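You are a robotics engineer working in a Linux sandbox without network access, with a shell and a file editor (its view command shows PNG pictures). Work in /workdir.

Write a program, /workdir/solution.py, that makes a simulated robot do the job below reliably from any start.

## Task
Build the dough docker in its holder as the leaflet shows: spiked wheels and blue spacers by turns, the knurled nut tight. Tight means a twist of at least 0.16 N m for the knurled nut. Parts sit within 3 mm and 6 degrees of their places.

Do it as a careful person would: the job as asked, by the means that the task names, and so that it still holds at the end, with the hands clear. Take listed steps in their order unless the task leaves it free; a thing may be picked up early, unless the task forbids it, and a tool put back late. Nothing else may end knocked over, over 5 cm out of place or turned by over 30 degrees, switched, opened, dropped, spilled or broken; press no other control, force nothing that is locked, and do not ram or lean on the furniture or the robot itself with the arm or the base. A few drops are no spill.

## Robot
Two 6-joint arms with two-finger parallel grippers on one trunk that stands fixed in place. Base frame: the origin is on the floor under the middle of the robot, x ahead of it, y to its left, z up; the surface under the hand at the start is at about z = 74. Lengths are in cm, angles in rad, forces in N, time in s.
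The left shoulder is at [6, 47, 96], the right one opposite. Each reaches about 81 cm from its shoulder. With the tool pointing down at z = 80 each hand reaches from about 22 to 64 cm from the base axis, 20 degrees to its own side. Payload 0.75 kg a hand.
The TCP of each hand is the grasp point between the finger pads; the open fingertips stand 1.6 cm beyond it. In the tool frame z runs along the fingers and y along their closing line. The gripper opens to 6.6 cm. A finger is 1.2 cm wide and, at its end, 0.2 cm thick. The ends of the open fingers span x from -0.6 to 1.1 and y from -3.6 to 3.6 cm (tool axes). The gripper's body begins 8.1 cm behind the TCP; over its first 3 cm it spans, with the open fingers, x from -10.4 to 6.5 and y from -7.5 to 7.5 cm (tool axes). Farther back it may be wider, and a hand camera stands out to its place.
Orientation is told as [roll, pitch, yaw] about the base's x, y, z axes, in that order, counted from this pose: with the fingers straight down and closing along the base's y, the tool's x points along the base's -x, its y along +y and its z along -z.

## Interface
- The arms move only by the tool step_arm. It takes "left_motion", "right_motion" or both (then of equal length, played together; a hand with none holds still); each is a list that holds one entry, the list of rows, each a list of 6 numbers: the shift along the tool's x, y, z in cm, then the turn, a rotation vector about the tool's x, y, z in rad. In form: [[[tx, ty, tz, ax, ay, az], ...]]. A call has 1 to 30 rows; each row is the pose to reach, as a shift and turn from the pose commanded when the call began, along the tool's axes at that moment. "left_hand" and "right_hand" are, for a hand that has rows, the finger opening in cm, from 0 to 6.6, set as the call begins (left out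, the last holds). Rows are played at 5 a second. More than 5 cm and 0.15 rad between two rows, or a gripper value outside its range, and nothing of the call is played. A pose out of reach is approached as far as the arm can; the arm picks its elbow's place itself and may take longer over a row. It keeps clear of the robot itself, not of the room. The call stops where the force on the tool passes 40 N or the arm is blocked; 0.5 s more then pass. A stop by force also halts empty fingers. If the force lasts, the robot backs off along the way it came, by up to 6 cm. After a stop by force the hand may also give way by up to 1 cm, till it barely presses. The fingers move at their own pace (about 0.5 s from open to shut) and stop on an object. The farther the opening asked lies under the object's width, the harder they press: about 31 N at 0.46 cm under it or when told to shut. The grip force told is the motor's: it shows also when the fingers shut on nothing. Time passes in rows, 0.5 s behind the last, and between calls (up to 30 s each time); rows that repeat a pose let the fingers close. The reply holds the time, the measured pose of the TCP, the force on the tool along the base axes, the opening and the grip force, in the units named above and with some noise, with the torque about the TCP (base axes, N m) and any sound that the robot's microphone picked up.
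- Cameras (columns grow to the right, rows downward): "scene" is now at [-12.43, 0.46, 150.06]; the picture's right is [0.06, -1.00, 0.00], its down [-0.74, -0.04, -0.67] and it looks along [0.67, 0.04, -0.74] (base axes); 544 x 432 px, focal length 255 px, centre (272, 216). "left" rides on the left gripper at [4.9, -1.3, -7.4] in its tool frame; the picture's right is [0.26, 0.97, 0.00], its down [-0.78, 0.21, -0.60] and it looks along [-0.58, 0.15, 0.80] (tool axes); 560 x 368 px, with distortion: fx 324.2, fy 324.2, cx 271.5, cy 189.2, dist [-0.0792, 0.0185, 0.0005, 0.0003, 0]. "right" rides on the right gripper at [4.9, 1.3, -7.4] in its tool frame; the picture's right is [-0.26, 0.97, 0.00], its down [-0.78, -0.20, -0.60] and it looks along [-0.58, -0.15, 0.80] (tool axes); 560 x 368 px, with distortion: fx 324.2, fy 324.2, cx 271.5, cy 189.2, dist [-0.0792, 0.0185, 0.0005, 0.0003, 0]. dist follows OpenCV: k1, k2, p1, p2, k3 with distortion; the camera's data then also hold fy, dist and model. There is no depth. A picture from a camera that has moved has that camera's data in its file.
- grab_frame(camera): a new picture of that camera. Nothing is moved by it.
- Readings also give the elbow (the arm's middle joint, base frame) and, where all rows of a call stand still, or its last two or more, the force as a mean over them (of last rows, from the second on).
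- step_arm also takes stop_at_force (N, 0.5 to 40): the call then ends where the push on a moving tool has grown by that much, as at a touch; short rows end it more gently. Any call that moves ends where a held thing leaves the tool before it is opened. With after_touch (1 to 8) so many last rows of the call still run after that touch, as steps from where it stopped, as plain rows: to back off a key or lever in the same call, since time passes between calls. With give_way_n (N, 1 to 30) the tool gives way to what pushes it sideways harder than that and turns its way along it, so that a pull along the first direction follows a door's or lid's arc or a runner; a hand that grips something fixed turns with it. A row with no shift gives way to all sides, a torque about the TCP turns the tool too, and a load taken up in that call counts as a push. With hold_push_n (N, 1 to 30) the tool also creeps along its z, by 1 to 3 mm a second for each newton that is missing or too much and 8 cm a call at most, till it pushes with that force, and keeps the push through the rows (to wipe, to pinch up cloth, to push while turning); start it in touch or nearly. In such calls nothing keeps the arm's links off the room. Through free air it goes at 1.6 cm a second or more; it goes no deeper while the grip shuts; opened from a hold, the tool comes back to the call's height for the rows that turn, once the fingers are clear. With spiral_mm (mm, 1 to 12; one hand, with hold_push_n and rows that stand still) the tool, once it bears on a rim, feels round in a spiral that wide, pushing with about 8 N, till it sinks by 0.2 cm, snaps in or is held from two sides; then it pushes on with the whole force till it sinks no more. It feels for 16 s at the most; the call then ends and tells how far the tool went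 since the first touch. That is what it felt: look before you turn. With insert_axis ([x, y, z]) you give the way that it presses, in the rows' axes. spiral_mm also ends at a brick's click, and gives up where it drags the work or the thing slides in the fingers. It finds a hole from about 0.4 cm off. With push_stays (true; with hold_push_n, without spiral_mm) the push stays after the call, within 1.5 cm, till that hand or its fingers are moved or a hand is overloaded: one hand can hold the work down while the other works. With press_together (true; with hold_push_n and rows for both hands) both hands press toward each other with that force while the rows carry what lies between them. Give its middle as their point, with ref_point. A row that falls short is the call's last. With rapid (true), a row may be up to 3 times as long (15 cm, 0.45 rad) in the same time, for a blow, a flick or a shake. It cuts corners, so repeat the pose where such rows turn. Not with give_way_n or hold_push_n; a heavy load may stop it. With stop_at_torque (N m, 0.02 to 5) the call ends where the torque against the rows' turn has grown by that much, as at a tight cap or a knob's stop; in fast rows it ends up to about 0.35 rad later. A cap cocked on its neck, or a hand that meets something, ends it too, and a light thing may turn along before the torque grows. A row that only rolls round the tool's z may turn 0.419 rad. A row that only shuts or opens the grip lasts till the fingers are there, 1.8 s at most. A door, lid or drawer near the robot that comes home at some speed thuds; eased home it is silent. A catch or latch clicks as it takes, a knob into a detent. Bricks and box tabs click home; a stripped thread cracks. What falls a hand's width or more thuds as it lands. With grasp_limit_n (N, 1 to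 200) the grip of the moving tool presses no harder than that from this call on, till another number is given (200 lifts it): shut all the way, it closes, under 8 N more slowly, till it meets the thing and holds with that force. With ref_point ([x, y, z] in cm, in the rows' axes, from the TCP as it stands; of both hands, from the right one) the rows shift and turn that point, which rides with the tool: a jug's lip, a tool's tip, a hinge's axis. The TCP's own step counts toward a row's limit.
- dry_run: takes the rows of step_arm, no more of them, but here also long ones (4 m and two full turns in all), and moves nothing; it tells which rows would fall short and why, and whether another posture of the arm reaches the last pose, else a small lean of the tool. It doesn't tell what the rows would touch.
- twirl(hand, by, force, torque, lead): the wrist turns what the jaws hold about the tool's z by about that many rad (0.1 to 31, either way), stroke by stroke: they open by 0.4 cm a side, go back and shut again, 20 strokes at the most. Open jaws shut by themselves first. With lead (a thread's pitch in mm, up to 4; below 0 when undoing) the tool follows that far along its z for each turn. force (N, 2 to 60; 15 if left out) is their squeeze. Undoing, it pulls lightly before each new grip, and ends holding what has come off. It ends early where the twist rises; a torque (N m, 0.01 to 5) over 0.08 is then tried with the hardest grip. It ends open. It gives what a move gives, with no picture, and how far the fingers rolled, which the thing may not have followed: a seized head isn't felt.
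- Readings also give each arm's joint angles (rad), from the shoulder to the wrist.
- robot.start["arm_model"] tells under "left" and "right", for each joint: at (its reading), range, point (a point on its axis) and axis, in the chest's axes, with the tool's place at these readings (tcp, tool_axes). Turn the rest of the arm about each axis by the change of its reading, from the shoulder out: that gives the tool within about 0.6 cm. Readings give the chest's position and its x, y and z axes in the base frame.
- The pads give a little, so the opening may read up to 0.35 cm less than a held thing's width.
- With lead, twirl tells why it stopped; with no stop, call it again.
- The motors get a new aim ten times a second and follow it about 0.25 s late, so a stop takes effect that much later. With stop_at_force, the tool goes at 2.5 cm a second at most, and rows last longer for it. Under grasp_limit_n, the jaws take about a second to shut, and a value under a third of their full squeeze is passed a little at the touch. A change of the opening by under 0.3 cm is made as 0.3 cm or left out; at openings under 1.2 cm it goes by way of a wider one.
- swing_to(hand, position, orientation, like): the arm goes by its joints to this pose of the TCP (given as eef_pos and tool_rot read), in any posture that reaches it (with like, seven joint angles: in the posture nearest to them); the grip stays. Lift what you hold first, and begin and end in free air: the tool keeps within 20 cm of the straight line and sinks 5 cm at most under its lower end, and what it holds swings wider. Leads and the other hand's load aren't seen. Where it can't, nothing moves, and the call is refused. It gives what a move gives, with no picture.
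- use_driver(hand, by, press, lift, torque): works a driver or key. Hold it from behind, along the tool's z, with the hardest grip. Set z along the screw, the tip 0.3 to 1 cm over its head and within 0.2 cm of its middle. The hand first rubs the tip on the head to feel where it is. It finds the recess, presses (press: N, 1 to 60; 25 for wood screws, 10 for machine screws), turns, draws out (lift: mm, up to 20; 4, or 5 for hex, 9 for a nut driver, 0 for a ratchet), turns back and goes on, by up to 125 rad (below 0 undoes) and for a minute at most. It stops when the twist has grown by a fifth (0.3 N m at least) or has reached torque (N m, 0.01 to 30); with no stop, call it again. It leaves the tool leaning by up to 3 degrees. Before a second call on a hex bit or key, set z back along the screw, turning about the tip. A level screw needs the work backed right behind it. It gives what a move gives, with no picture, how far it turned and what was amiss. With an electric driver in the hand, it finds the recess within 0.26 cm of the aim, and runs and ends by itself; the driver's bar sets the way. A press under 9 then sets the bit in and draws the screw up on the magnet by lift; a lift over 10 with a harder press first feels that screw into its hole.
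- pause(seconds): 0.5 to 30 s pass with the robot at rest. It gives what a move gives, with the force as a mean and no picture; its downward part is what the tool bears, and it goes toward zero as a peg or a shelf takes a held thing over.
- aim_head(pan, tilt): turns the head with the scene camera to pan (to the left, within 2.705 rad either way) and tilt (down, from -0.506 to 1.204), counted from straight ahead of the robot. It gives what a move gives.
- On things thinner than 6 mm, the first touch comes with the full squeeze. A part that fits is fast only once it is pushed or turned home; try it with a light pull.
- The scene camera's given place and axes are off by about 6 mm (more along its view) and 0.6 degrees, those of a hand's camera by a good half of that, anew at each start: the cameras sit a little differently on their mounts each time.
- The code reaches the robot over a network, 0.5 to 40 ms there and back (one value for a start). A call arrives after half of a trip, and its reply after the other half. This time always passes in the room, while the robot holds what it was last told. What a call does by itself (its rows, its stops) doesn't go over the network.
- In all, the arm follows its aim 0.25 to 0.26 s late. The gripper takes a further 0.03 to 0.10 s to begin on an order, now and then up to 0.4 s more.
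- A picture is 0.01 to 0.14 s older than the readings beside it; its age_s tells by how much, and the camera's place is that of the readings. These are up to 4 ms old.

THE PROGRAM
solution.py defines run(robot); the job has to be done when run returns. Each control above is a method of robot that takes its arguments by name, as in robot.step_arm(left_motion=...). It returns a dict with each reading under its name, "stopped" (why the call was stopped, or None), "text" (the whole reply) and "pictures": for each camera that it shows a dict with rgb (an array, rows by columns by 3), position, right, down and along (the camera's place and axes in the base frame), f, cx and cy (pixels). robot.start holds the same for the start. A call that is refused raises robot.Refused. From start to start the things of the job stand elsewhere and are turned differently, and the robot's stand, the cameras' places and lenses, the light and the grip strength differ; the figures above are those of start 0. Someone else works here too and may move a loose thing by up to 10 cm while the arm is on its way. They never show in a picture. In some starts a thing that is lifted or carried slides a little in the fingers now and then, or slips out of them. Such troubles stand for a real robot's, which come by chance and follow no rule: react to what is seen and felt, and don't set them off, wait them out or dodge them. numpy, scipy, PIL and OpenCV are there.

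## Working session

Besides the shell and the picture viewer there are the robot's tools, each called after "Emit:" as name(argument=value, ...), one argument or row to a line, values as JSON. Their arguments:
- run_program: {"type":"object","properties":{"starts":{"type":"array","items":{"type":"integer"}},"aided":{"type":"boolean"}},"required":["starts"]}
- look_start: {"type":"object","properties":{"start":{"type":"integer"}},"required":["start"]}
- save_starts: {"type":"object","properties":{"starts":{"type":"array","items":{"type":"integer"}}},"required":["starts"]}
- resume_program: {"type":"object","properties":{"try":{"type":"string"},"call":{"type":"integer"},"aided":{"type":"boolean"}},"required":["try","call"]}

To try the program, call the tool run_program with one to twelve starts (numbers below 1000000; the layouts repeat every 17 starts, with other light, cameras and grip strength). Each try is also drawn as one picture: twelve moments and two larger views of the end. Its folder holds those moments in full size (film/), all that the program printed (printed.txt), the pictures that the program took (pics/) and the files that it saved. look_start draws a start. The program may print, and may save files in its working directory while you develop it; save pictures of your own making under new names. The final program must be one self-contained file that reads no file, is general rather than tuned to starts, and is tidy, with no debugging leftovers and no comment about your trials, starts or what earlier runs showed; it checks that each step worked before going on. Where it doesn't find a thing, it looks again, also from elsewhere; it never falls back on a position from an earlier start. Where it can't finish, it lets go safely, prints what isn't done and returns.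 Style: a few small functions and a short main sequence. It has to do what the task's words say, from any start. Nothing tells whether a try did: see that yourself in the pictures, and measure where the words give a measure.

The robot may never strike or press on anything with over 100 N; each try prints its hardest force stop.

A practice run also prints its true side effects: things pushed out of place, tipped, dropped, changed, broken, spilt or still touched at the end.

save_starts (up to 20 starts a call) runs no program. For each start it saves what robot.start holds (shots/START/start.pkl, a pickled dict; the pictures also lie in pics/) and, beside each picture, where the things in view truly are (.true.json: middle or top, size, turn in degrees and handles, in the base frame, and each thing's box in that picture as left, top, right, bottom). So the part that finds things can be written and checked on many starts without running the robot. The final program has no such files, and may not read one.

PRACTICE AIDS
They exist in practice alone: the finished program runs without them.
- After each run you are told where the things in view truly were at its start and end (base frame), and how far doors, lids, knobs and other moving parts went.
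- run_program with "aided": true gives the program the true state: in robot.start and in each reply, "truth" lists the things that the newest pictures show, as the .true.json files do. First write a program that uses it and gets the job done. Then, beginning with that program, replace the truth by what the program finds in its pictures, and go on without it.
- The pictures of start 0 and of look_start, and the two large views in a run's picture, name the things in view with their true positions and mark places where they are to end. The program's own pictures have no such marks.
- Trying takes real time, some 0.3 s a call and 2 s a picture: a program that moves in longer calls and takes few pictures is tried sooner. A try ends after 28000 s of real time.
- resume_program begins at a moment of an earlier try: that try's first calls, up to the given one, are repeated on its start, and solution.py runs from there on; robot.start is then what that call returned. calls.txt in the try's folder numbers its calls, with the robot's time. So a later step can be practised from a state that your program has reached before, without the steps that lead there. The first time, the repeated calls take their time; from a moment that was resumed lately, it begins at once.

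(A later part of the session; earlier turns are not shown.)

View /workdir/v/scenes0.png

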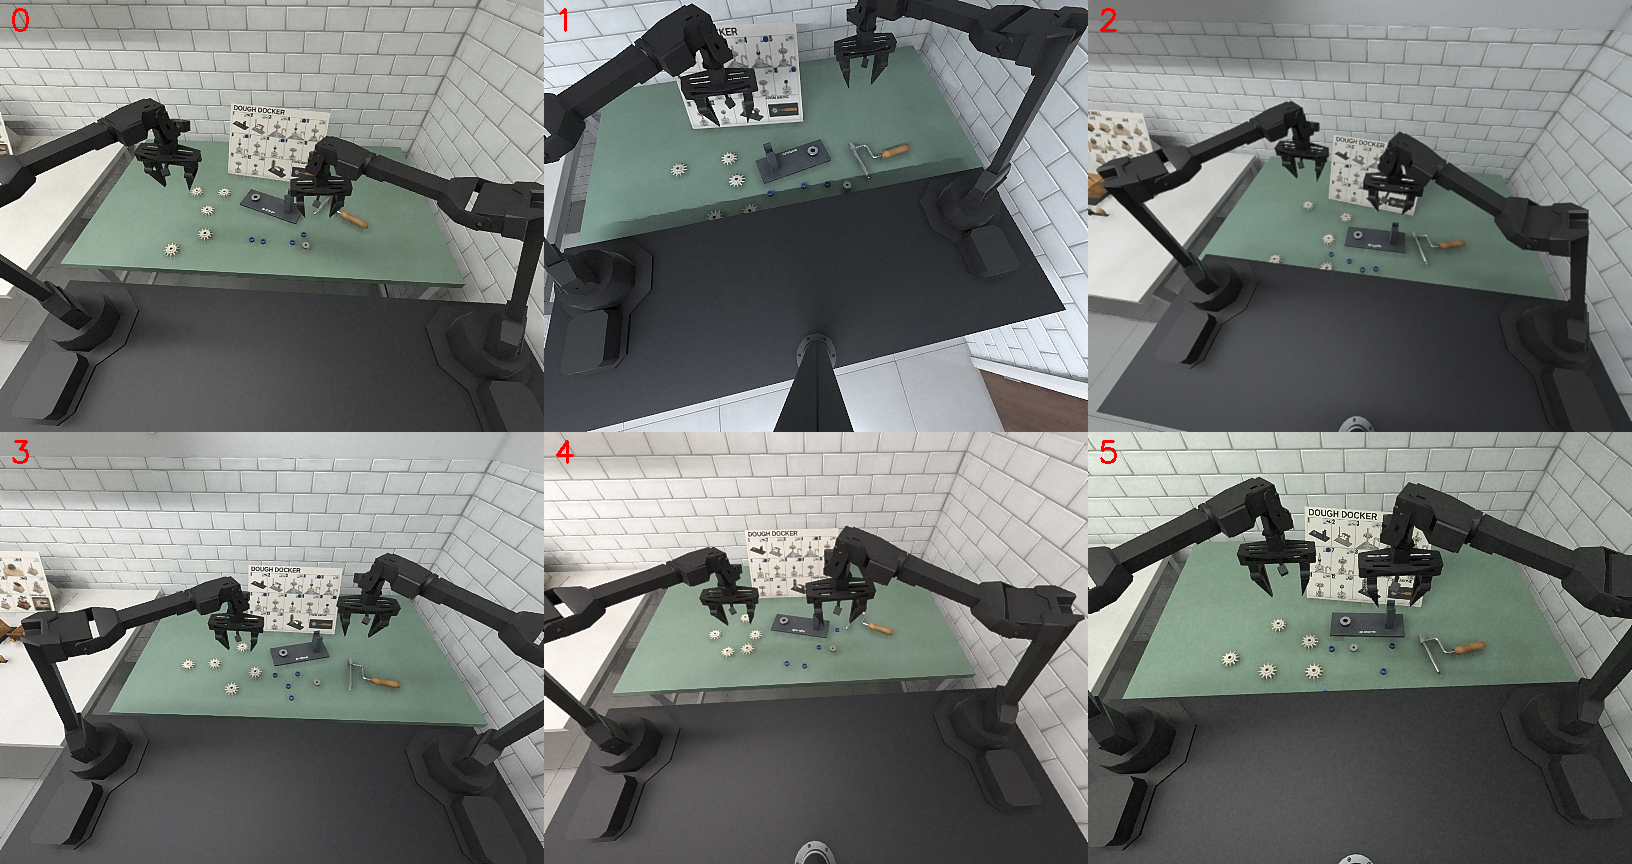

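View /workdir/v/scenes1.png

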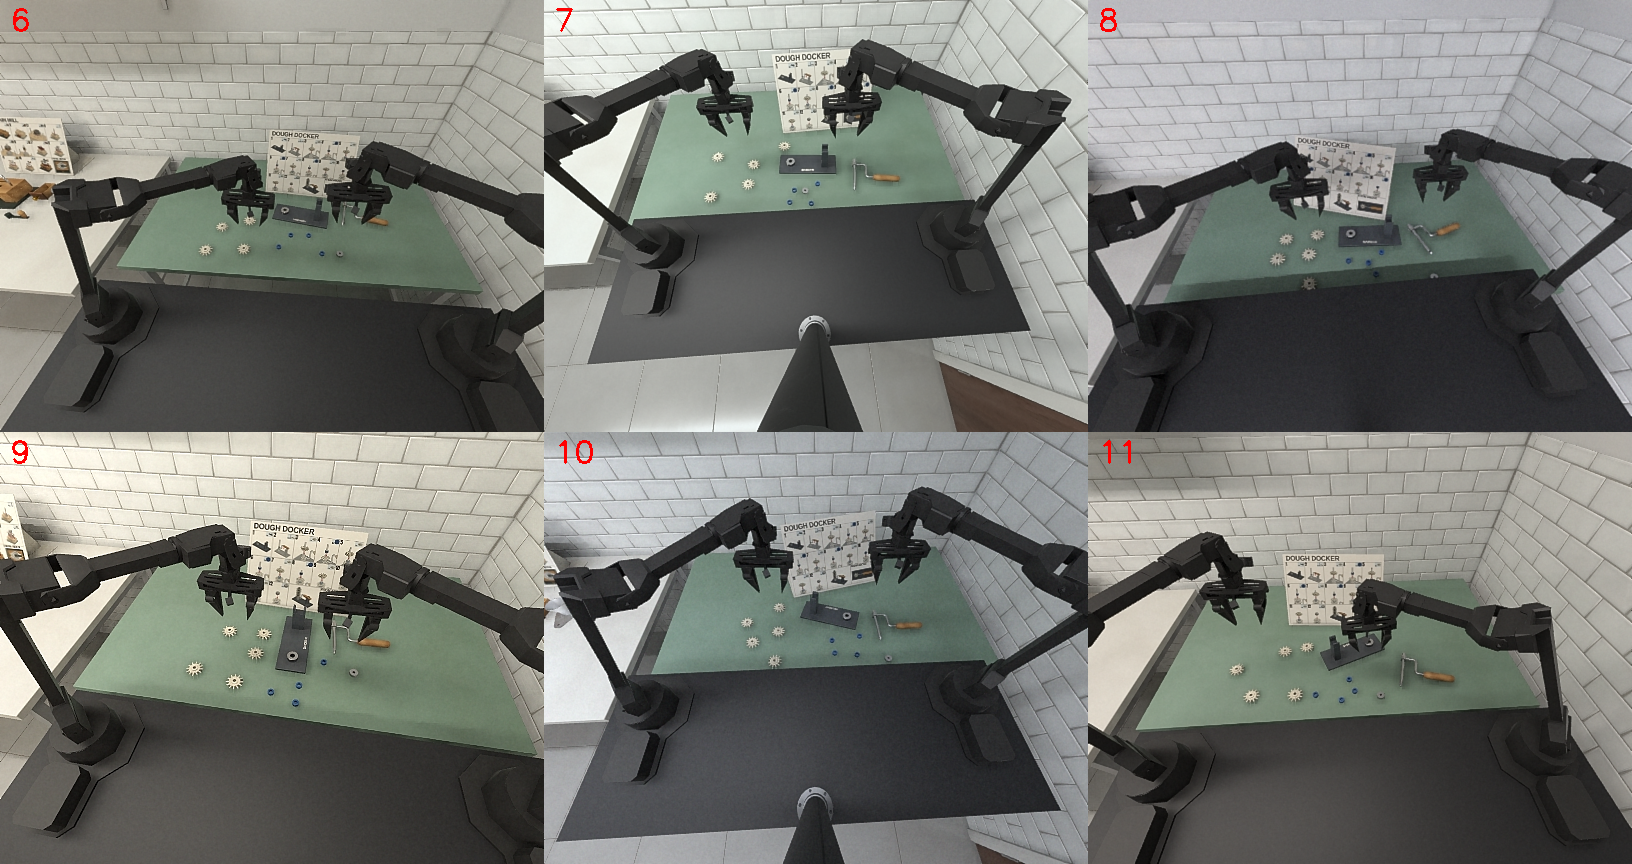

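```bash
cd /workdir; cat > solution.py <<'E'
import numpy as np, cv2, pickle
from scipy.spatial.transform import Rotation as Rot
R0=np.diag([-1.,1,-1])
def rpy(r): return Rot.from_euler('xyz',r).as_matrix()@R0
class Arm:
    def __init__(s,robot,side):
        s.r=robot; s.side=side; s.last=robot.start
        s.p=np.array(robot.start[side+'_eef_pos'],float); s.R=rpy(robot.start[side+'_tool_rot'])
    def meas(s): return np.array(s.last[s.side+'_eef_pos']), rpy(s.last[s.side+'_tool_rot'])
    def go(s,p,R,hand=None,step=4.,**kw):
        d=s.R.T@(np.array(p)-s.p); rv=Rot.from_matrix(s.R.T@R).as_rotvec()
        n=max(1,int(np.ceil(max(np.linalg.norm(d)/step,np.linalg.norm(rv)/0.13))))
        rows=[list(np.r_[d,rv]*(i+1)/n) for i in range(n)]
        rows+= [rows[-1]]*min(2,30-n)
        a={s.side+'_motion':[rows]}
        if hand is not None: a[s.side+'_hand']=hand
        s.last=s.r.step_arm(**a,**kw)
        s.p=np.array(p,float); s.R=R
        m,M=s.meas()
        print(s.side,'cmd',np.round(p,2),'err',np.round(m-s.p,2),np.round(Rot.from_matrix(M@R.T).as_rotvec(),3),s.last['stopped'],s.last[s.side+'_contact_force'],list(s.last['pictures']))
        return s.last
def run(robot):
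    L=Arm(robot,'left'); Rr=Arm(robot,'right')
    r=L.go([35,35,105],rpy([0,0,0]))
    print(r['text']); print(r.keys())
    r=robot.aim_head(pan=0.0,tilt=0.8); print(r['text'], list(r['pictures']))
    r=robot.grab_frame(camera='scene'); print(r['text'], r.keys())
    for p,e in [([48,0,103],[0,-0.6,0.15]),([52,-3,100],[0,-0.5,0.15]),([52,16,100],[0,-0.5,0.15]),([53,16,92],[0,-0.5,0.15]),([53,-1,92],[0,-0.5,0.15])]:
        Rr.go(p,rpy(e))
        robot.grab_frame(camera='right')
    for p,e in [([45,-5,100],[0,0,0]),([35,-5,98],[0,0.4,0]),([35,-5,92],[0,0.2,1.57]),([38,-13,90],[0,0,0]),([35,-33,92],[0,0.3,0]),([35,-28,84],[0,0.0,0]),([33,-38,84],[0,0.0,0])]:
        Rr.go(p,rpy(e))
        robot.grab_frame(camera='right')
    L.go([35,16,82],rpy([0,0,0]))
    robot.grab_frame(camera='left')
E
```

```text
(no output)
```

Emit:
run_program(
  starts=[1],
  aided=true,
)

```text
start 1: the program ran to its end; ended at 30 s after 29 calls; force stops 0; side effects: none; picture: runs/003_start1/film.png
truly, at the start (base frame, cm): docker holder middle [38.9, -4.6, 79.4], turned 100.0 degrees; docker frame middle [34.9, -36.1, 75.3], turned -81.0 degrees; spiked wheel middle [22.4, 12.5, 74.7], turned -29.0 degrees; wheel spacer middle [28.2, -6.2, 74.5], turned -13.0 degrees; spiked wheel middle [22.5, 23.7, 74.7], turned 83.0 degrees; wheel spacer middle [27.7, 5.2, 74.5], turned -3.0 degrees; spiked wheel middle [35.1, 15.6, 74.7], turned 93.0 degrees; spiked wheel middle [44.0, 35.1, 74.7], turned 46.0 degrees; spiked wheel middle [44.9, 17.5, 74.7], turned 101.0 degrees; knurled nut middle [24.8, -20.4, 74.7], turned -111.0 degrees; leaflet middle [68.6, 8.0, 87.3], turned -97.0 degrees
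truly, at the end (base frame, cm): docker holder middle [38.9, -4.6, 79.4], turned 100.0 degrees; docker frame middle [34.9, -36.1, 75.3], turned -81.0 degrees; spiked wheel middle [22.4, 12.5, 74.7], turned -29.0 degrees; wheel spacer middle [28.2, -6.2, 74.5], turned -13.0 degrees; spiked wheel middle [22.5, 23.7, 74.7], turned 83.0 degrees; wheel spacer middle [27.7, 5.2, 74.5], turned -3.0 degrees; spiked wheel middle [35.1, 15.6, 74.7], turned 93.0 degrees; spiked wheel middle [44.0, 35.1, 74.7], turned 46.0 degrees; wheel spacer middle [27.0, -14.2, 74.5], turned -119.0 degrees; spiked wheel middle [44.9, 17.5, 74.7], turned 101.0 degrees; knurled nut middle [24.8, -20.4, 74.7], turned -111.0 degrees; leaflet middle [68.6, 8.0, 87.3], turned -97.0 degrees
'left_tool_rot', 'left_contact_force', 'left_mean force', 'left_torque', 'left_opening', 'left_gripper_force', 'left_joint angles', 'left_elbow', 'right_eef_pos', 'right_tool_rot', 'right_contact_force', 'right_mean force', 'right_torque', 'right_opening', 'right_gripper_force', 'right_joint angles', 'right_elbow', "left joints allow a turn about the tool's z of", 'chest position', 'chest axes', 'head pan, tilt', 'truth', 'pictures'])
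clock: 3.6
left_eef_pos: [35.21, 34.96, 104.87]
left_tool_rot: [-0.012, 0.007, 0.004]
left_contact_force: [2.2, -2.0, 0.6]
left_torque: [0.01, -0.04, 0.05]
left_opening: 6.6
left_gripper_force: 0.1
left_joint angles: [0.382, -0.141, 0.0, 1.768, 0.014, 1.517, 0.384]
left_elbow: [7.6, 46.41, 126.49]
right_eef_pos: [44.34, -26.75, 98.47]
right_tool_rot: [-0.009, 0.019, 0.003]
right_contact_force: [0.3, 0.0, 0.4]
right_torque: [-0.05, 0.01, 0.0]
right_opening: 6.6
right_gripper_force: 0.0
right_joint angles: [0.485, 0.284, 0.0, 1.443, 0.002, 1.435, 0.48]
right_elbow: [18.5, -40.4, 123.11]
chest position: [-0.01, -0.0, 96.0]
chest axes: [[1.0, 0.0, 0.0], [0.0, 1.0, 0.0], [0.0, 0.0, 1.0]]
head pan, tilt: [0.002, 0.799] []
taken dict_keys(['stopped', 'text', 'taken', 'truth', 'pictures'])
right cmd [ 48   0 103] err [-0.43  0.02 -0.09] [-0.006  0.004  0.003] None [-2.7, -6.2, -1.8] []
right cmd [ 52  -3 100] err [ 0.24 -0.25 -0.01] [-0.011 -0.001 -0.01 ] None [-3.6, -4.3, -2.1] []
right cmd [ 52  16 100] err [  0.19 -18.69  -0.06] [-0.009 -0.    -0.009] None [-1.4, -1.4, -0.8] []
right cmd [53 16 92] err [  0.   -18.52  -1.53] [-0.025  0.014  0.005] None [4.5, 5.4, 0.5] []
right cmd [53 -1 92] err [ -0.09 -18.49  -0.73] [-0.012  0.011 -0.006] None [2.2, 2.2, -1.6] []
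right cmd [ 45  -5 100] err [ -0.04 -18.57  -1.16] [-0.014  0.016  0.006] None [-0.4, 0.0, -1.9] []
right cmd [35 -5 98] err [  0.43 -18.38  -0.37] [-0.003 -0.002 -0.001] None [3.4, 2.3, 0.6] []
right cmd [35 -5 92] err [  0.29 -18.69  -0.27] [-0.006  0.002 -0.013] None [1.9, 2.2, 0.0] []
right cmd [ 38 -13  90] err [  0.14 -18.51  -0.27] [-0.     0.002  0.012] None [2.4, 1.8, -0.8] []
right cmd [ 35 -33  92] err [ -0.1  -18.34  -0.03] [ 0.015 -0.007 -0.007] None [-2.5, -0.7, -0.3] []
right cmd [ 35 -28  84] err [  0.35 -18.29   0.03] [ 0.012 -0.004  0.002] None [2.2, -0.7, -0.6] []
right cmd [ 33 -38  84] err [ -0.03 -18.28  -0.14] [ 0.019 -0.003 -0.002] None [1.3, 0.7, 0.3] []
left cmd [35 16 82] err [-0.21  0.14  0.1 ] [-0.005  0.005  0.   ] None [-2.2, 1.7, 0.4] []
```

```bash
cd /workdir; ls runs/003_start1 runs/003_start1/*/; cat runs/003_start1/calls.txt | cut -c1-250; head -30 runs/003_start1/printed.txt
```

```text
runs/003_start1:
calls.txt
film
film.png
pics
printed.txt
solution.py

runs/003_start1/film/:
00_0s.png
01_4s.png
02_4s.png
03_10s.png
04_10s.png
05_15s.png
06_15s.png
07_22s.png
08_22s.png
09_27s.png
10_27s.png
11_30s.png

runs/003_start1/pics/:
000_left.json
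000_left.png
000_right.json
000_right.png
000_scene.json
000_scene.png
003_scene.json
003_scene.png
005_right.json
005_right.png
007_right.json
007_right.png
009_right.json
009_right.png
012_right.json
012_right.png
014_right.json
014_right.png
016_right.json
016_right.png
019_right.json
019_right.png
021_right.json
021_right.png
024_right.json
024_right.png
026_right.json
026_right.png
028_right.json
028_right.png
031_right.json
031_right.png
033_left.json
033_left.png
1 2.3 s step_arm
2 3.6 s aim_head
3 3.6 s grab_frame
4 5.9 s step_arm
5 5.9 s grab_frame
6 7.2 s step_arm
7 7.2 s grab_frame
8 8.1 s step_arm
9 8.1 s grab_frame
10 9.6 s step_arm
11 9.6 s grab_frame
12 11.5 s step_arm
13 11.5 s grab_frame
14 13.4 s step_arm
15 13.4 s grab_frame
16 15.2 s step_arm
17 15.2 s grab_frame
18 18.7 s step_arm
19 18.7 s grab_frame
20 22.2 s step_arm
21 22.2 s grab_frame
22 24.4 s step_arm
23 24.4 s grab_frame
24 25.9 s step_arm
25 25.9 s grab_frame
26 27.4 s step_arm
27 27.4 s grab_frame
28 29.9 s step_arm
29 29.9 s grab_frame
left cmd [ 35  35 105] err [ 0.23 -0.05 -0.13] [-0.012  0.007  0.004] None [3.1, -1.6, 0.7] []
clock: 2.3
left_eef_pos: [35.23, 34.95, 104.87]
left_tool_rot: [-0.012, 0.007, 0.004]
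left_contact_force: [3.1, -1.6, 0.7]
left_mean force: [2.56, -1.01, 0.83]
left_torque: [0.03, -0.07, 0.04]
left_opening: 6.6
left_gripper_force: 0.1
left_joint angles: [0.382, -0.141, 0.0, 1.768, 0.014, 1.517, 0.384]
left_elbow: [7.6, 46.41, 126.49]
right_eef_pos: [44.34, -26.74, 98.47]
right_tool_rot: [-0.009, 0.019, 0.003]
right_contact_force: [0.0, 0.1, 0.2]
right_mean force: [0.42, -0.02, 0.04]
right_torque: [-0.04, 0.03, -0.01]
right_opening: 6.6
right_gripper_force: 0.0
right_joint angles: [0.485, 0.284, 0.0, 1.443, 0.002, 1.435, 0.48]
right_elbow: [18.5, -40.4, 123.11]
left joints allow a turn about the tool's z of: [3.316, -2.618]
chest position: [-0.01, -0.0, 96.0]
chest axes: [[1.0, 0.0, 0.0], [0.0, 1.0, 0.0], [0.0, 0.0, 1.0]]
head pan, tilt: [-0.218, 1.157]
dict_keys(['stopped', 'text', 'clock', 'left_eef_pos', 'left_tool_rot', 'left_contact_force', 'left_mean force', 'left_torque', 'left_opening', 'left_gripper_force', 'left_joint angles', 'left_elbow', 'right_eef_pos', 'right_tool_rot', 'right_contact_force', 'right_mean force', 'right_torque', 'right_opening', 'right_gripper_force', 'right_joint angles', 'right_elbow', "left joints allow a turn about the tool's z of", 'chest position', 'chest axes', 'head pan, tilt', 'truth', 'pictures'])
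clock: 3.6
left_eef_pos: [35.21, 34.96, 104.87]
left_tool_rot: [-0.012, 0.007, 0.004]
left_contact_force: [2.2, -2.0, 0.6]
left_torque: [0.01, -0.04, 0.05]
```

View /workdir/runs/003_start1/film.png

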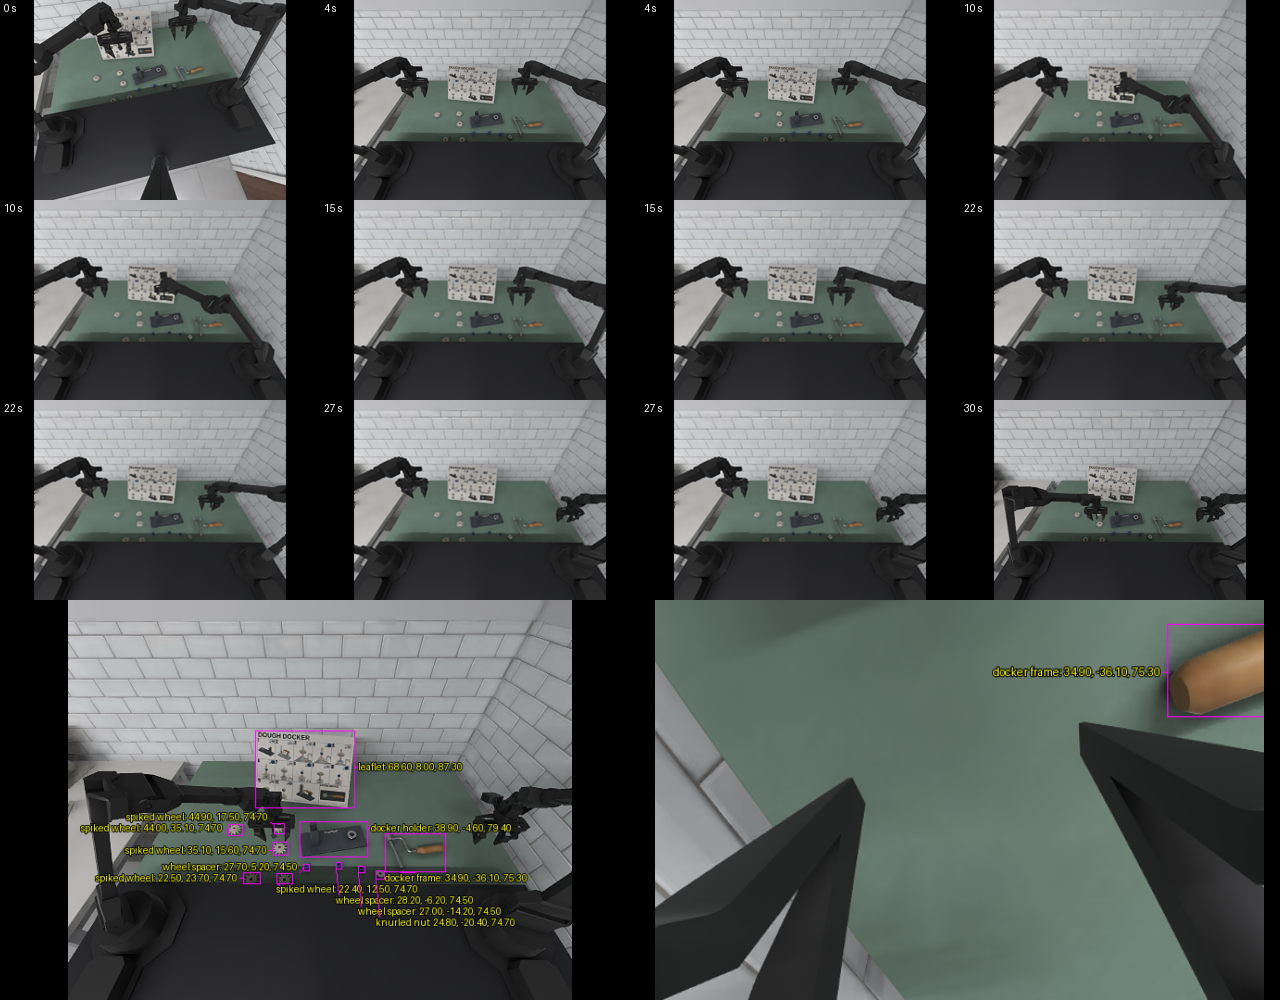

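```bash
cd /workdir; cat > /tmp/m.py <<'E'
import sys,cv2,numpy as np
# usage: m.py out cols scale rot files...
out,cols,sc,rot=sys.argv[1],int(sys.argv[2]),float(sys.argv[3]),int(sys.argv[4])
ims=[]
for f in sys.argv[5:]:
    im=cv2.imread(f)
    if rot: im=im[::-1,::-1].copy()
    im=cv2.resize(im,None,fx=sc,fy=sc,interpolation=cv2.INTER_CUBIC if sc>=1 else cv2.INTER_AREA)
    cv2.putText(im,f.split('/')[-1][:-4],(5,16),0,.5,(0,0,255),1)
    ims.append(im)
H=max(i.shape[0] for i in ims);W=max(i.shape[1] for i in ims)
ims=[cv2.copyMakeBorder(i,0,H-i.shape[0],0,W-i.shape[1],0) for i in ims]
while len(ims)%cols: ims.append(ims[0]*0)
cv2.imwrite(out,np.vstack([np.hstack(ims[i:i+cols]) for i in range(0,len(ims),cols)]))
E
mkdir -p tools; cp /tmp/m.py tools/m.py; P=runs/003_start1/pics; python3 tools/m.py v/a.png 2 1.6 1 $P/005_right.png $P/007_right.png $P/012_right.png $P/033_left.png
```

```text
(no output)
```

View /workdir/v/a.png

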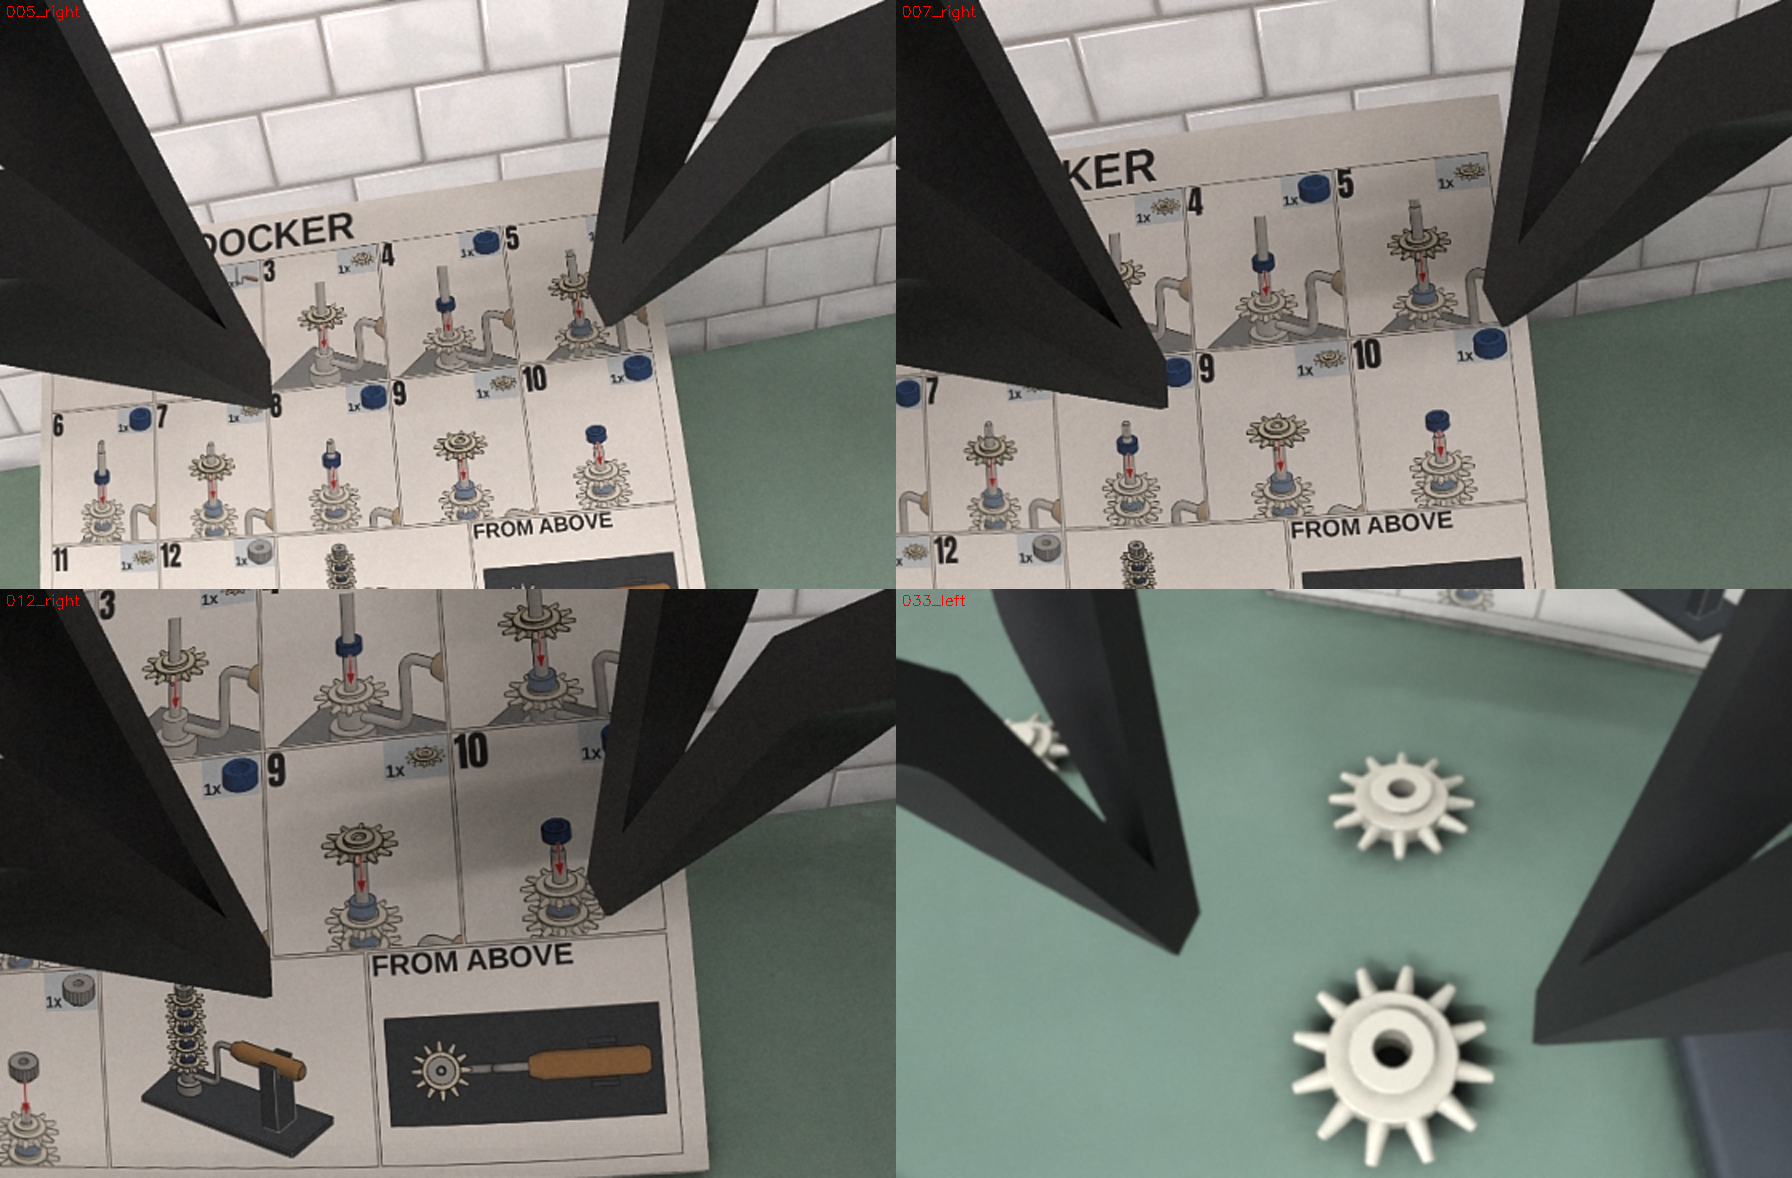

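```bash
cd /workdir; cat > solution.py <<'E'
import numpy as np, cv2, pickle
from scipy.spatial.transform import Rotation as Rot
R0=np.diag([-1.,1,-1])
def rpy(r): return Rot.from_euler('xyz',r).as_matrix()@R0
class Arm:
    def __init__(s,robot,side):
        s.r=robot; s.side=side; s.last=robot.start
        s.p=np.array(robot.start[side+'_eef_pos'],float); s.R=rpy(robot.start[side+'_tool_rot'])
    def meas(s): return np.array(s.last[s.side+'_eef_pos']), rpy(s.last[s.side+'_tool_rot'])
    def go(s,p,R,hand=None,step=4.,**kw):
        d=s.R.T@(np.array(p)-s.p); rv=Rot.from_matrix(s.R.T@R).as_rotvec()
        n=max(1,int(np.ceil(max(np.linalg.norm(d)/step,np.linalg.norm(rv)/0.13))))
        rows=[list(np.r_[d,rv]*(i+1)/n) for i in range(n)]
        rows+= [rows[-1]]*min(2,30-n)
        a={s.side+'_motion':[rows]}
        print('DRY',s.r.dry_run(**a)['text'][:600])
        if hand is not None: a[s.side+'_hand']=hand
        s.last=s.r.step_arm(**a,**kw)
        s.p=np.array(p,float); s.R=R
        m,M=s.meas()
        print(s.side,'cmd',np.round(p,2),'err',np.round(m-s.p,2),np.round(Rot.from_matrix(M@R.T).as_rotvec(),3),s.last['stopped'],s.last[s.side+'_contact_force'],list(s.last['pictures']))
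        if np.linalg.norm(m-s.p)>2.5:
            print(s.last['text']); s.p,s.R=m,M
        return s.last
def run(robot):
    L=Arm(robot,'left'); Rr=Arm(robot,'right')
    for p,e in [([52,20,100],[0,-0.5,-0.15]),([53,20,92],[0,-0.5,-0.15])]:
        L.go(p,rpy(e))
        robot.grab_frame(camera='left')
    L.go([35,35,105],rpy([0,0,0]))
    for p,e in [([40,-5,100],[0,0,0]),([38,-5,100],[0,0.6,0]),([37,-5,94],[0,0.2,1.57]),([40,-13,84],[0,0,0]),([39,3,90],[0,0,0]),([52,16,100],[0,0,0]),([35,-33,94],[0,0.55,0]),([35,-29,84],[0,0.3,0]),([33,-38,84],[0,0.3,0]),([25,-20,80],[0,0.0,0]),([28,-6,80],[0,0.0,0])]:
        Rr.go(p,rpy(e))
        r=robot.grab_frame(camera='right')
    print(r['truth'])
    Rr.go([35,-35,105],rpy([0,0,0]))
E
```

```text
(no output)
```

Emit:
run_program(
  starts=[1],
  aided=true,
)

```text
start 1: the program ran to its end; ended at 27 s after 43 calls; force stops 0; side effects: none; picture: runs/004_start1/film.png
truly, at the start (base frame, cm): docker holder middle [38.9, -4.6, 79.4], turned 100.0 degrees; docker frame middle [34.9, -36.1, 75.3], turned -81.0 degrees; spiked wheel middle [22.4, 12.5, 74.7], turned -29.0 degrees; wheel spacer middle [28.2, -6.2, 74.5], turned -13.0 degrees; spiked wheel middle [22.5, 23.7, 74.7], turned 83.0 degrees; wheel spacer middle [27.7, 5.2, 74.5], turned -3.0 degrees; spiked wheel middle [35.1, 15.6, 74.7], turned 93.0 degrees; spiked wheel middle [44.0, 35.1, 74.7], turned 46.0 degrees; spiked wheel middle [44.9, 17.5, 74.7], turned 101.0 degrees; knurled nut middle [24.8, -20.4, 74.7], turned -111.0 degrees; leaflet middle [68.6, 8.0, 87.3], turned -97.0 degrees
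truly, at the end (base frame, cm): docker holder middle [38.9, -4.6, 79.4], turned 100.0 degrees; docker frame middle [34.9, -36.1, 75.3], turned -81.0 degrees; spiked wheel middle [22.4, 12.5, 74.7], turned -29.0 degrees; wheel spacer middle [28.2, -6.2, 74.5], turned -13.0 degrees; spiked wheel middle [22.5, 23.7, 74.7], turned 83.0 degrees; wheel spacer middle [27.7, 5.2, 74.5], turned -3.0 degrees; spiked wheel middle [35.1, 15.6, 74.7], turned 93.0 degrees; spiked wheel middle [44.0, 35.1, 74.7], turned 46.0 degrees; spiked wheel middle [44.9, 17.5, 74.7], turned 101.0 degrees; knurled nut middle [24.8, -20.4, 74.7], turned -111.0 degrees
s z of: [2.094, -4.014]
chest position: [-0.01, -0.0, 96.0]
chest axes: [[1.0, 0.0, 0.0], [0.0, 1.0, 0.0], [0.0, 0.0, 1.0]]
head pan, tilt: [-0.218, 1.157]
DRY every row is in reach
right cmd [ 35 -33  94] err [-0.27  0.05 -0.57] [ 0.012  0.003 -0.011] None [3.2, 1.5, -0.5] []
DRY every row is in reach
right cmd [ 35 -29  84] err [ 0.09 -0.07  0.19] [ 0.02  -0.01   0.001] None [0.7, 0.0, 1.9] []
DRY every row is in reach
right cmd [ 33 -38  84] err [-0.1   0.57 -0.55] [ 0.015  0.006 -0.001] None [2.3, 0.3, -0.7] []
DRY every row is in reach
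right cmd [ 25 -20  80] err [-0.08 -0.24 -0.2 ] [ 0.009 -0.003 -0.003] None [-1.7, -2.1, 1.3] []
DRY every row is in reach
right cmd [28 -6 80] err [-0.05 -0.21 -0.26] [ 0.005 -0.005 -0.003] None [-2.7, -2.8, 1.4] []
[{'name': 'docker holder', 'centre': [38.9, -4.6, 79.4], 'size': [25.0, 10.0, 10.9], 'yaw': 100.0, 'tilt': 0, 'foot_top_z': [74.0, 84.9]}, {'name': 'docker frame', 'centre': [34.9, -36.1, 75.3], 'size': [20.1, 2.6, 16.0], 'yaw': -81.0, 'tilt': 88, 'foot_top_z': [73.8, 76.8]}, {'name': 'spiked wheel', 'centre': [22.4, 12.5, 74.7], 'size': [5.6, 5.6, 1.4], 'yaw': -29.0, 'tilt': 0, 'foot_top_z': [74.0, 75.4]}, {'name': 'wheel spacer', 'centre': [28.2, -6.2, 74.5], 'size': [2.0, 2.0, 1.0], 'yaw': -13.0, 'tilt': 0, 'foot_top_z': [74.0, 75.0]}, {'name': 'spiked wheel', 'centre': [22.5, 23.7, 74.7], 'size': [5.6, 5.6, 1.4], 'yaw': 83.0, 'tilt': 0, 'foot_top_z': [74.0, 75.4]}, {'name': 'wheel spacer', 'centre': [27.7, 5.2, 74.5], 'size': [2.0, 2.0, 1.0], 'yaw': -3.0, 'tilt': 0, 'foot_top_z': [74.0, 75.0]}, {'name': 'spiked wheel', 'centre': [35.1, 15.6, 74.7], 'size': [5.6, 5.6, 1.4], 'yaw': 93.0, 'tilt': 0, 'foot_top_z': [74.0, 75.4]}, {'name': 'spiked wheel', 'centre': [44.0, 35.1, 74.7], 'size': [5.6, 5.6, 1.4], 'yaw': 46.0, 'tilt': 0, 'foot_top_z': [74.0, 75.4]}, {'name': 'wheel spacer', 'centre': [27.0, -14.2, 74.5], 'size': [2.0, 2.0, 1.0], 'yaw': -119.0, 'tilt': 0, 'foot_top_z': [74.0, 75.0]}, {'name': 'spiked wheel', 'centre': [44.9, 17.5, 74.7], 'size': [5.6, 5.6, 1.4], 'yaw': 101.0, 'tilt': 0, 'foot_top_z': [74.0, 75.4]}, {'name': 'knurled nut', 'centre': [24.8, -20.4, 74.7], 'size': [2.7, 2.7, 1.5], 'yaw': -111.0, 'tilt': 0, 'foot_top_z': [74.0, 75.5]}, {'name': 'leaflet', 'centre': [68.6, 8.0, 87.3], 'size': [42.0, 19.3, 26.5], 'yaw': -97.0, 'tilt': 0, 'foot_top_z':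 [74.0, 100.5]}]
DRY every row is in reach
right cmd [ 35 -35 105] err [-0.78 -0.17 -0.85] [ 0.009  0.016 -0.007] None [-0.2, 0.0, -1.5] []
```

```bash
cd /workdir; head -50 runs/004_start1/printed.txt | cut -c1-500; P=runs/004_start1/pics; ls $P/*.png; F=($(ls $P/*.png | tail -n +4)); python3 tools/m.py v/a.png 2 1.6 1 ${F[@]:0:4};python3 tools/m.py v/b.png 2 1.6 1 ${F[@]:4:4}; python3 tools/m.py v/c.png 2 1.6 1 ${F[@]:8:6}
```

```text
DRY every row is in reach
left cmd [ 52  20 100] err [ 0.07  0.03 -0.81] [-0.003  0.024  0.008] None [4.3, -2.8, 0.3] []
DRY every row is in reach
left cmd [53 20 92] err [-0.18 -0.17  0.57] [-0.014  0.001 -0.005] None [0.6, -0.2, 0.8] []
DRY every row is in reach
left cmd [ 35  35 105] err [-0.26  0.08  0.01] [-0.01   0.003  0.   ] None [1.1, -1.0, 0.6] []
DRY every row is in reach
right cmd [ 40  -5 100] err [-0.19  0.11  0.1 ] [-0.007 -0.003  0.004] None [-1.9, -2.4, -1.4] []
DRY right hand would fall short: row 2, 3, 4, 5, 6, 7 (row 2: the arm is stretched; short by 0.2 cm and 0.087 rad; no clear posture reaches the last pose from here; it does with the tool turned by [0.436, 0.0, -0.279] rad about the base axes)
right cmd [ 38  -5 100] err [1.4  0.06 0.  ] [-0.01  -0.458  0.004] None [-1.4, -1.4, -0.1] []
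DRY right hand would fall short: row 2, 3, 4 (row 2: the arm is stretched; short by 0.5 cm and 0.122 rad; another posture of the arm reaches the last pose)
right cmd [37 -5 94] err [ 2.6  -0.29  5.74] [ 0.038 -0.087 -1.46 ] None [-1.9, -2.5, -0.3] []
clock: 10.0
left_eef_pos: [34.71, 35.1, 105.01]
left_tool_rot: [-0.01, 0.005, 0.0]
left_contact_force: [1.9, -0.1, 0.0]
left_torque: [0.01, -0.07, 0.01]
left_opening: 6.6
left_gripper_force: 0.0
left_joint angles: [0.384, -0.159, 0.0, 1.782, 0.012, 1.52, 0.384]
left_elbow: [6.99, 46.6, 126.6]
right_eef_pos: [39.6, -5.29, 99.74]
right_tool_rot: [-0.036, 0.121, 0.103]
right_contact_force: [-1.9, -2.5, -0.3]
right_torque: [0.04, -0.07, -0.04]
right_opening: 6.6
right_gripper_force: 0.1
right_joint angles: [0.871, 0.937, 0.0, 0.274, 0.065, 2.042, 0.791]
right_elbow: [23.8, -25.8, 108.98]
right hand out of reach, approached as far as the arm can: row 2 (row 2: the arm is stretched; short by 0.5 cm and 0.122 rad)
right joints allow a turn about the tool's z of: [2.269, -3.84]
chest position: [-0.01, -0.0, 96.0]
chest axes: [[1.0, 0.0, 0.0], [0.0, 1.0, 0.0], [0.0, 0.0, 1.0]]
head pan, tilt: [-0.218, 1.157]
DRY every row is in reach
right cmd [ 40 -13  84] err [-0.15  0.05 -1.2 ] [-0.009  0.011  0.014] None [2.7, 3.1, -2.7] []
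DRY right hand would fall short: row 5, 6, 7 (row 5: joint 2 at its end (1 is at the shoulder); short by 1.4 cm and 0.0 rad; no clear posture reaches the last pose from here; it does with the tool turned by [0.524, 0.0, 0.0] rad about the base axes)
right cmd [39  3 90] err [-0.07 -1.03 -0.66] [-0.005 -0.     0.012] None [-1.8, -1.6, 0.8] []
DRY right hand would fall short: row 1, 2, 3, 4, 5, 6, 7, 8 (row 1: the arm is stretched; short by 3.5 cm and 0.0 rad; no clear posture reaches the last pose from here)
right cmd [ 52  16 100] err [-13.08 -14.04 -10.66] [-0.005 -0.     0.012] None [-0.8, -2.2, -0.4] []
clock: 14.5
left_eef_pos: [34.69, 35.12, 105.02]
left_tool_rot: [-0.012, 0.005, 0.0]
left_contact_force: [1.8, 0.0, 0.2]
left_torque: [-0.03, -0.01, 0.02]
left_opening: 6.6
left_gripper_force: 0.1
left_joint angles: [0.384, -0.161, 0.0, 1.782, 0.012, 1.52, 0.384]
left_elbow: [6.99, 46.6, 126.6]
right_eef_pos: [38.92, 1.96, 89.34]
runs/004_start1/pics/000_left.png
runs/004_start1/pics/000_right.png
runs/004_start1/pics/000_scene.png
runs/004_start1/pics/003_left.png
runs/004_start1/pics/006_left.png
runs/004_start1/pics/012_right.png
runs/004_start1/pics/015_right.png
runs/004_start1/pics/018_right.png
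runs/004_start1/pics/022_right.png
runs/004_start1/pics/025_right.png
runs/004_start1/pics/028_right.png
runs/004_start1/pics/032_right.png
runs/004_start1/pics/035_right.png
runs/004_start1/pics/038_right.png
runs/004_start1/pics/042_right.png
runs/004_start1/pics/045_right.png
```

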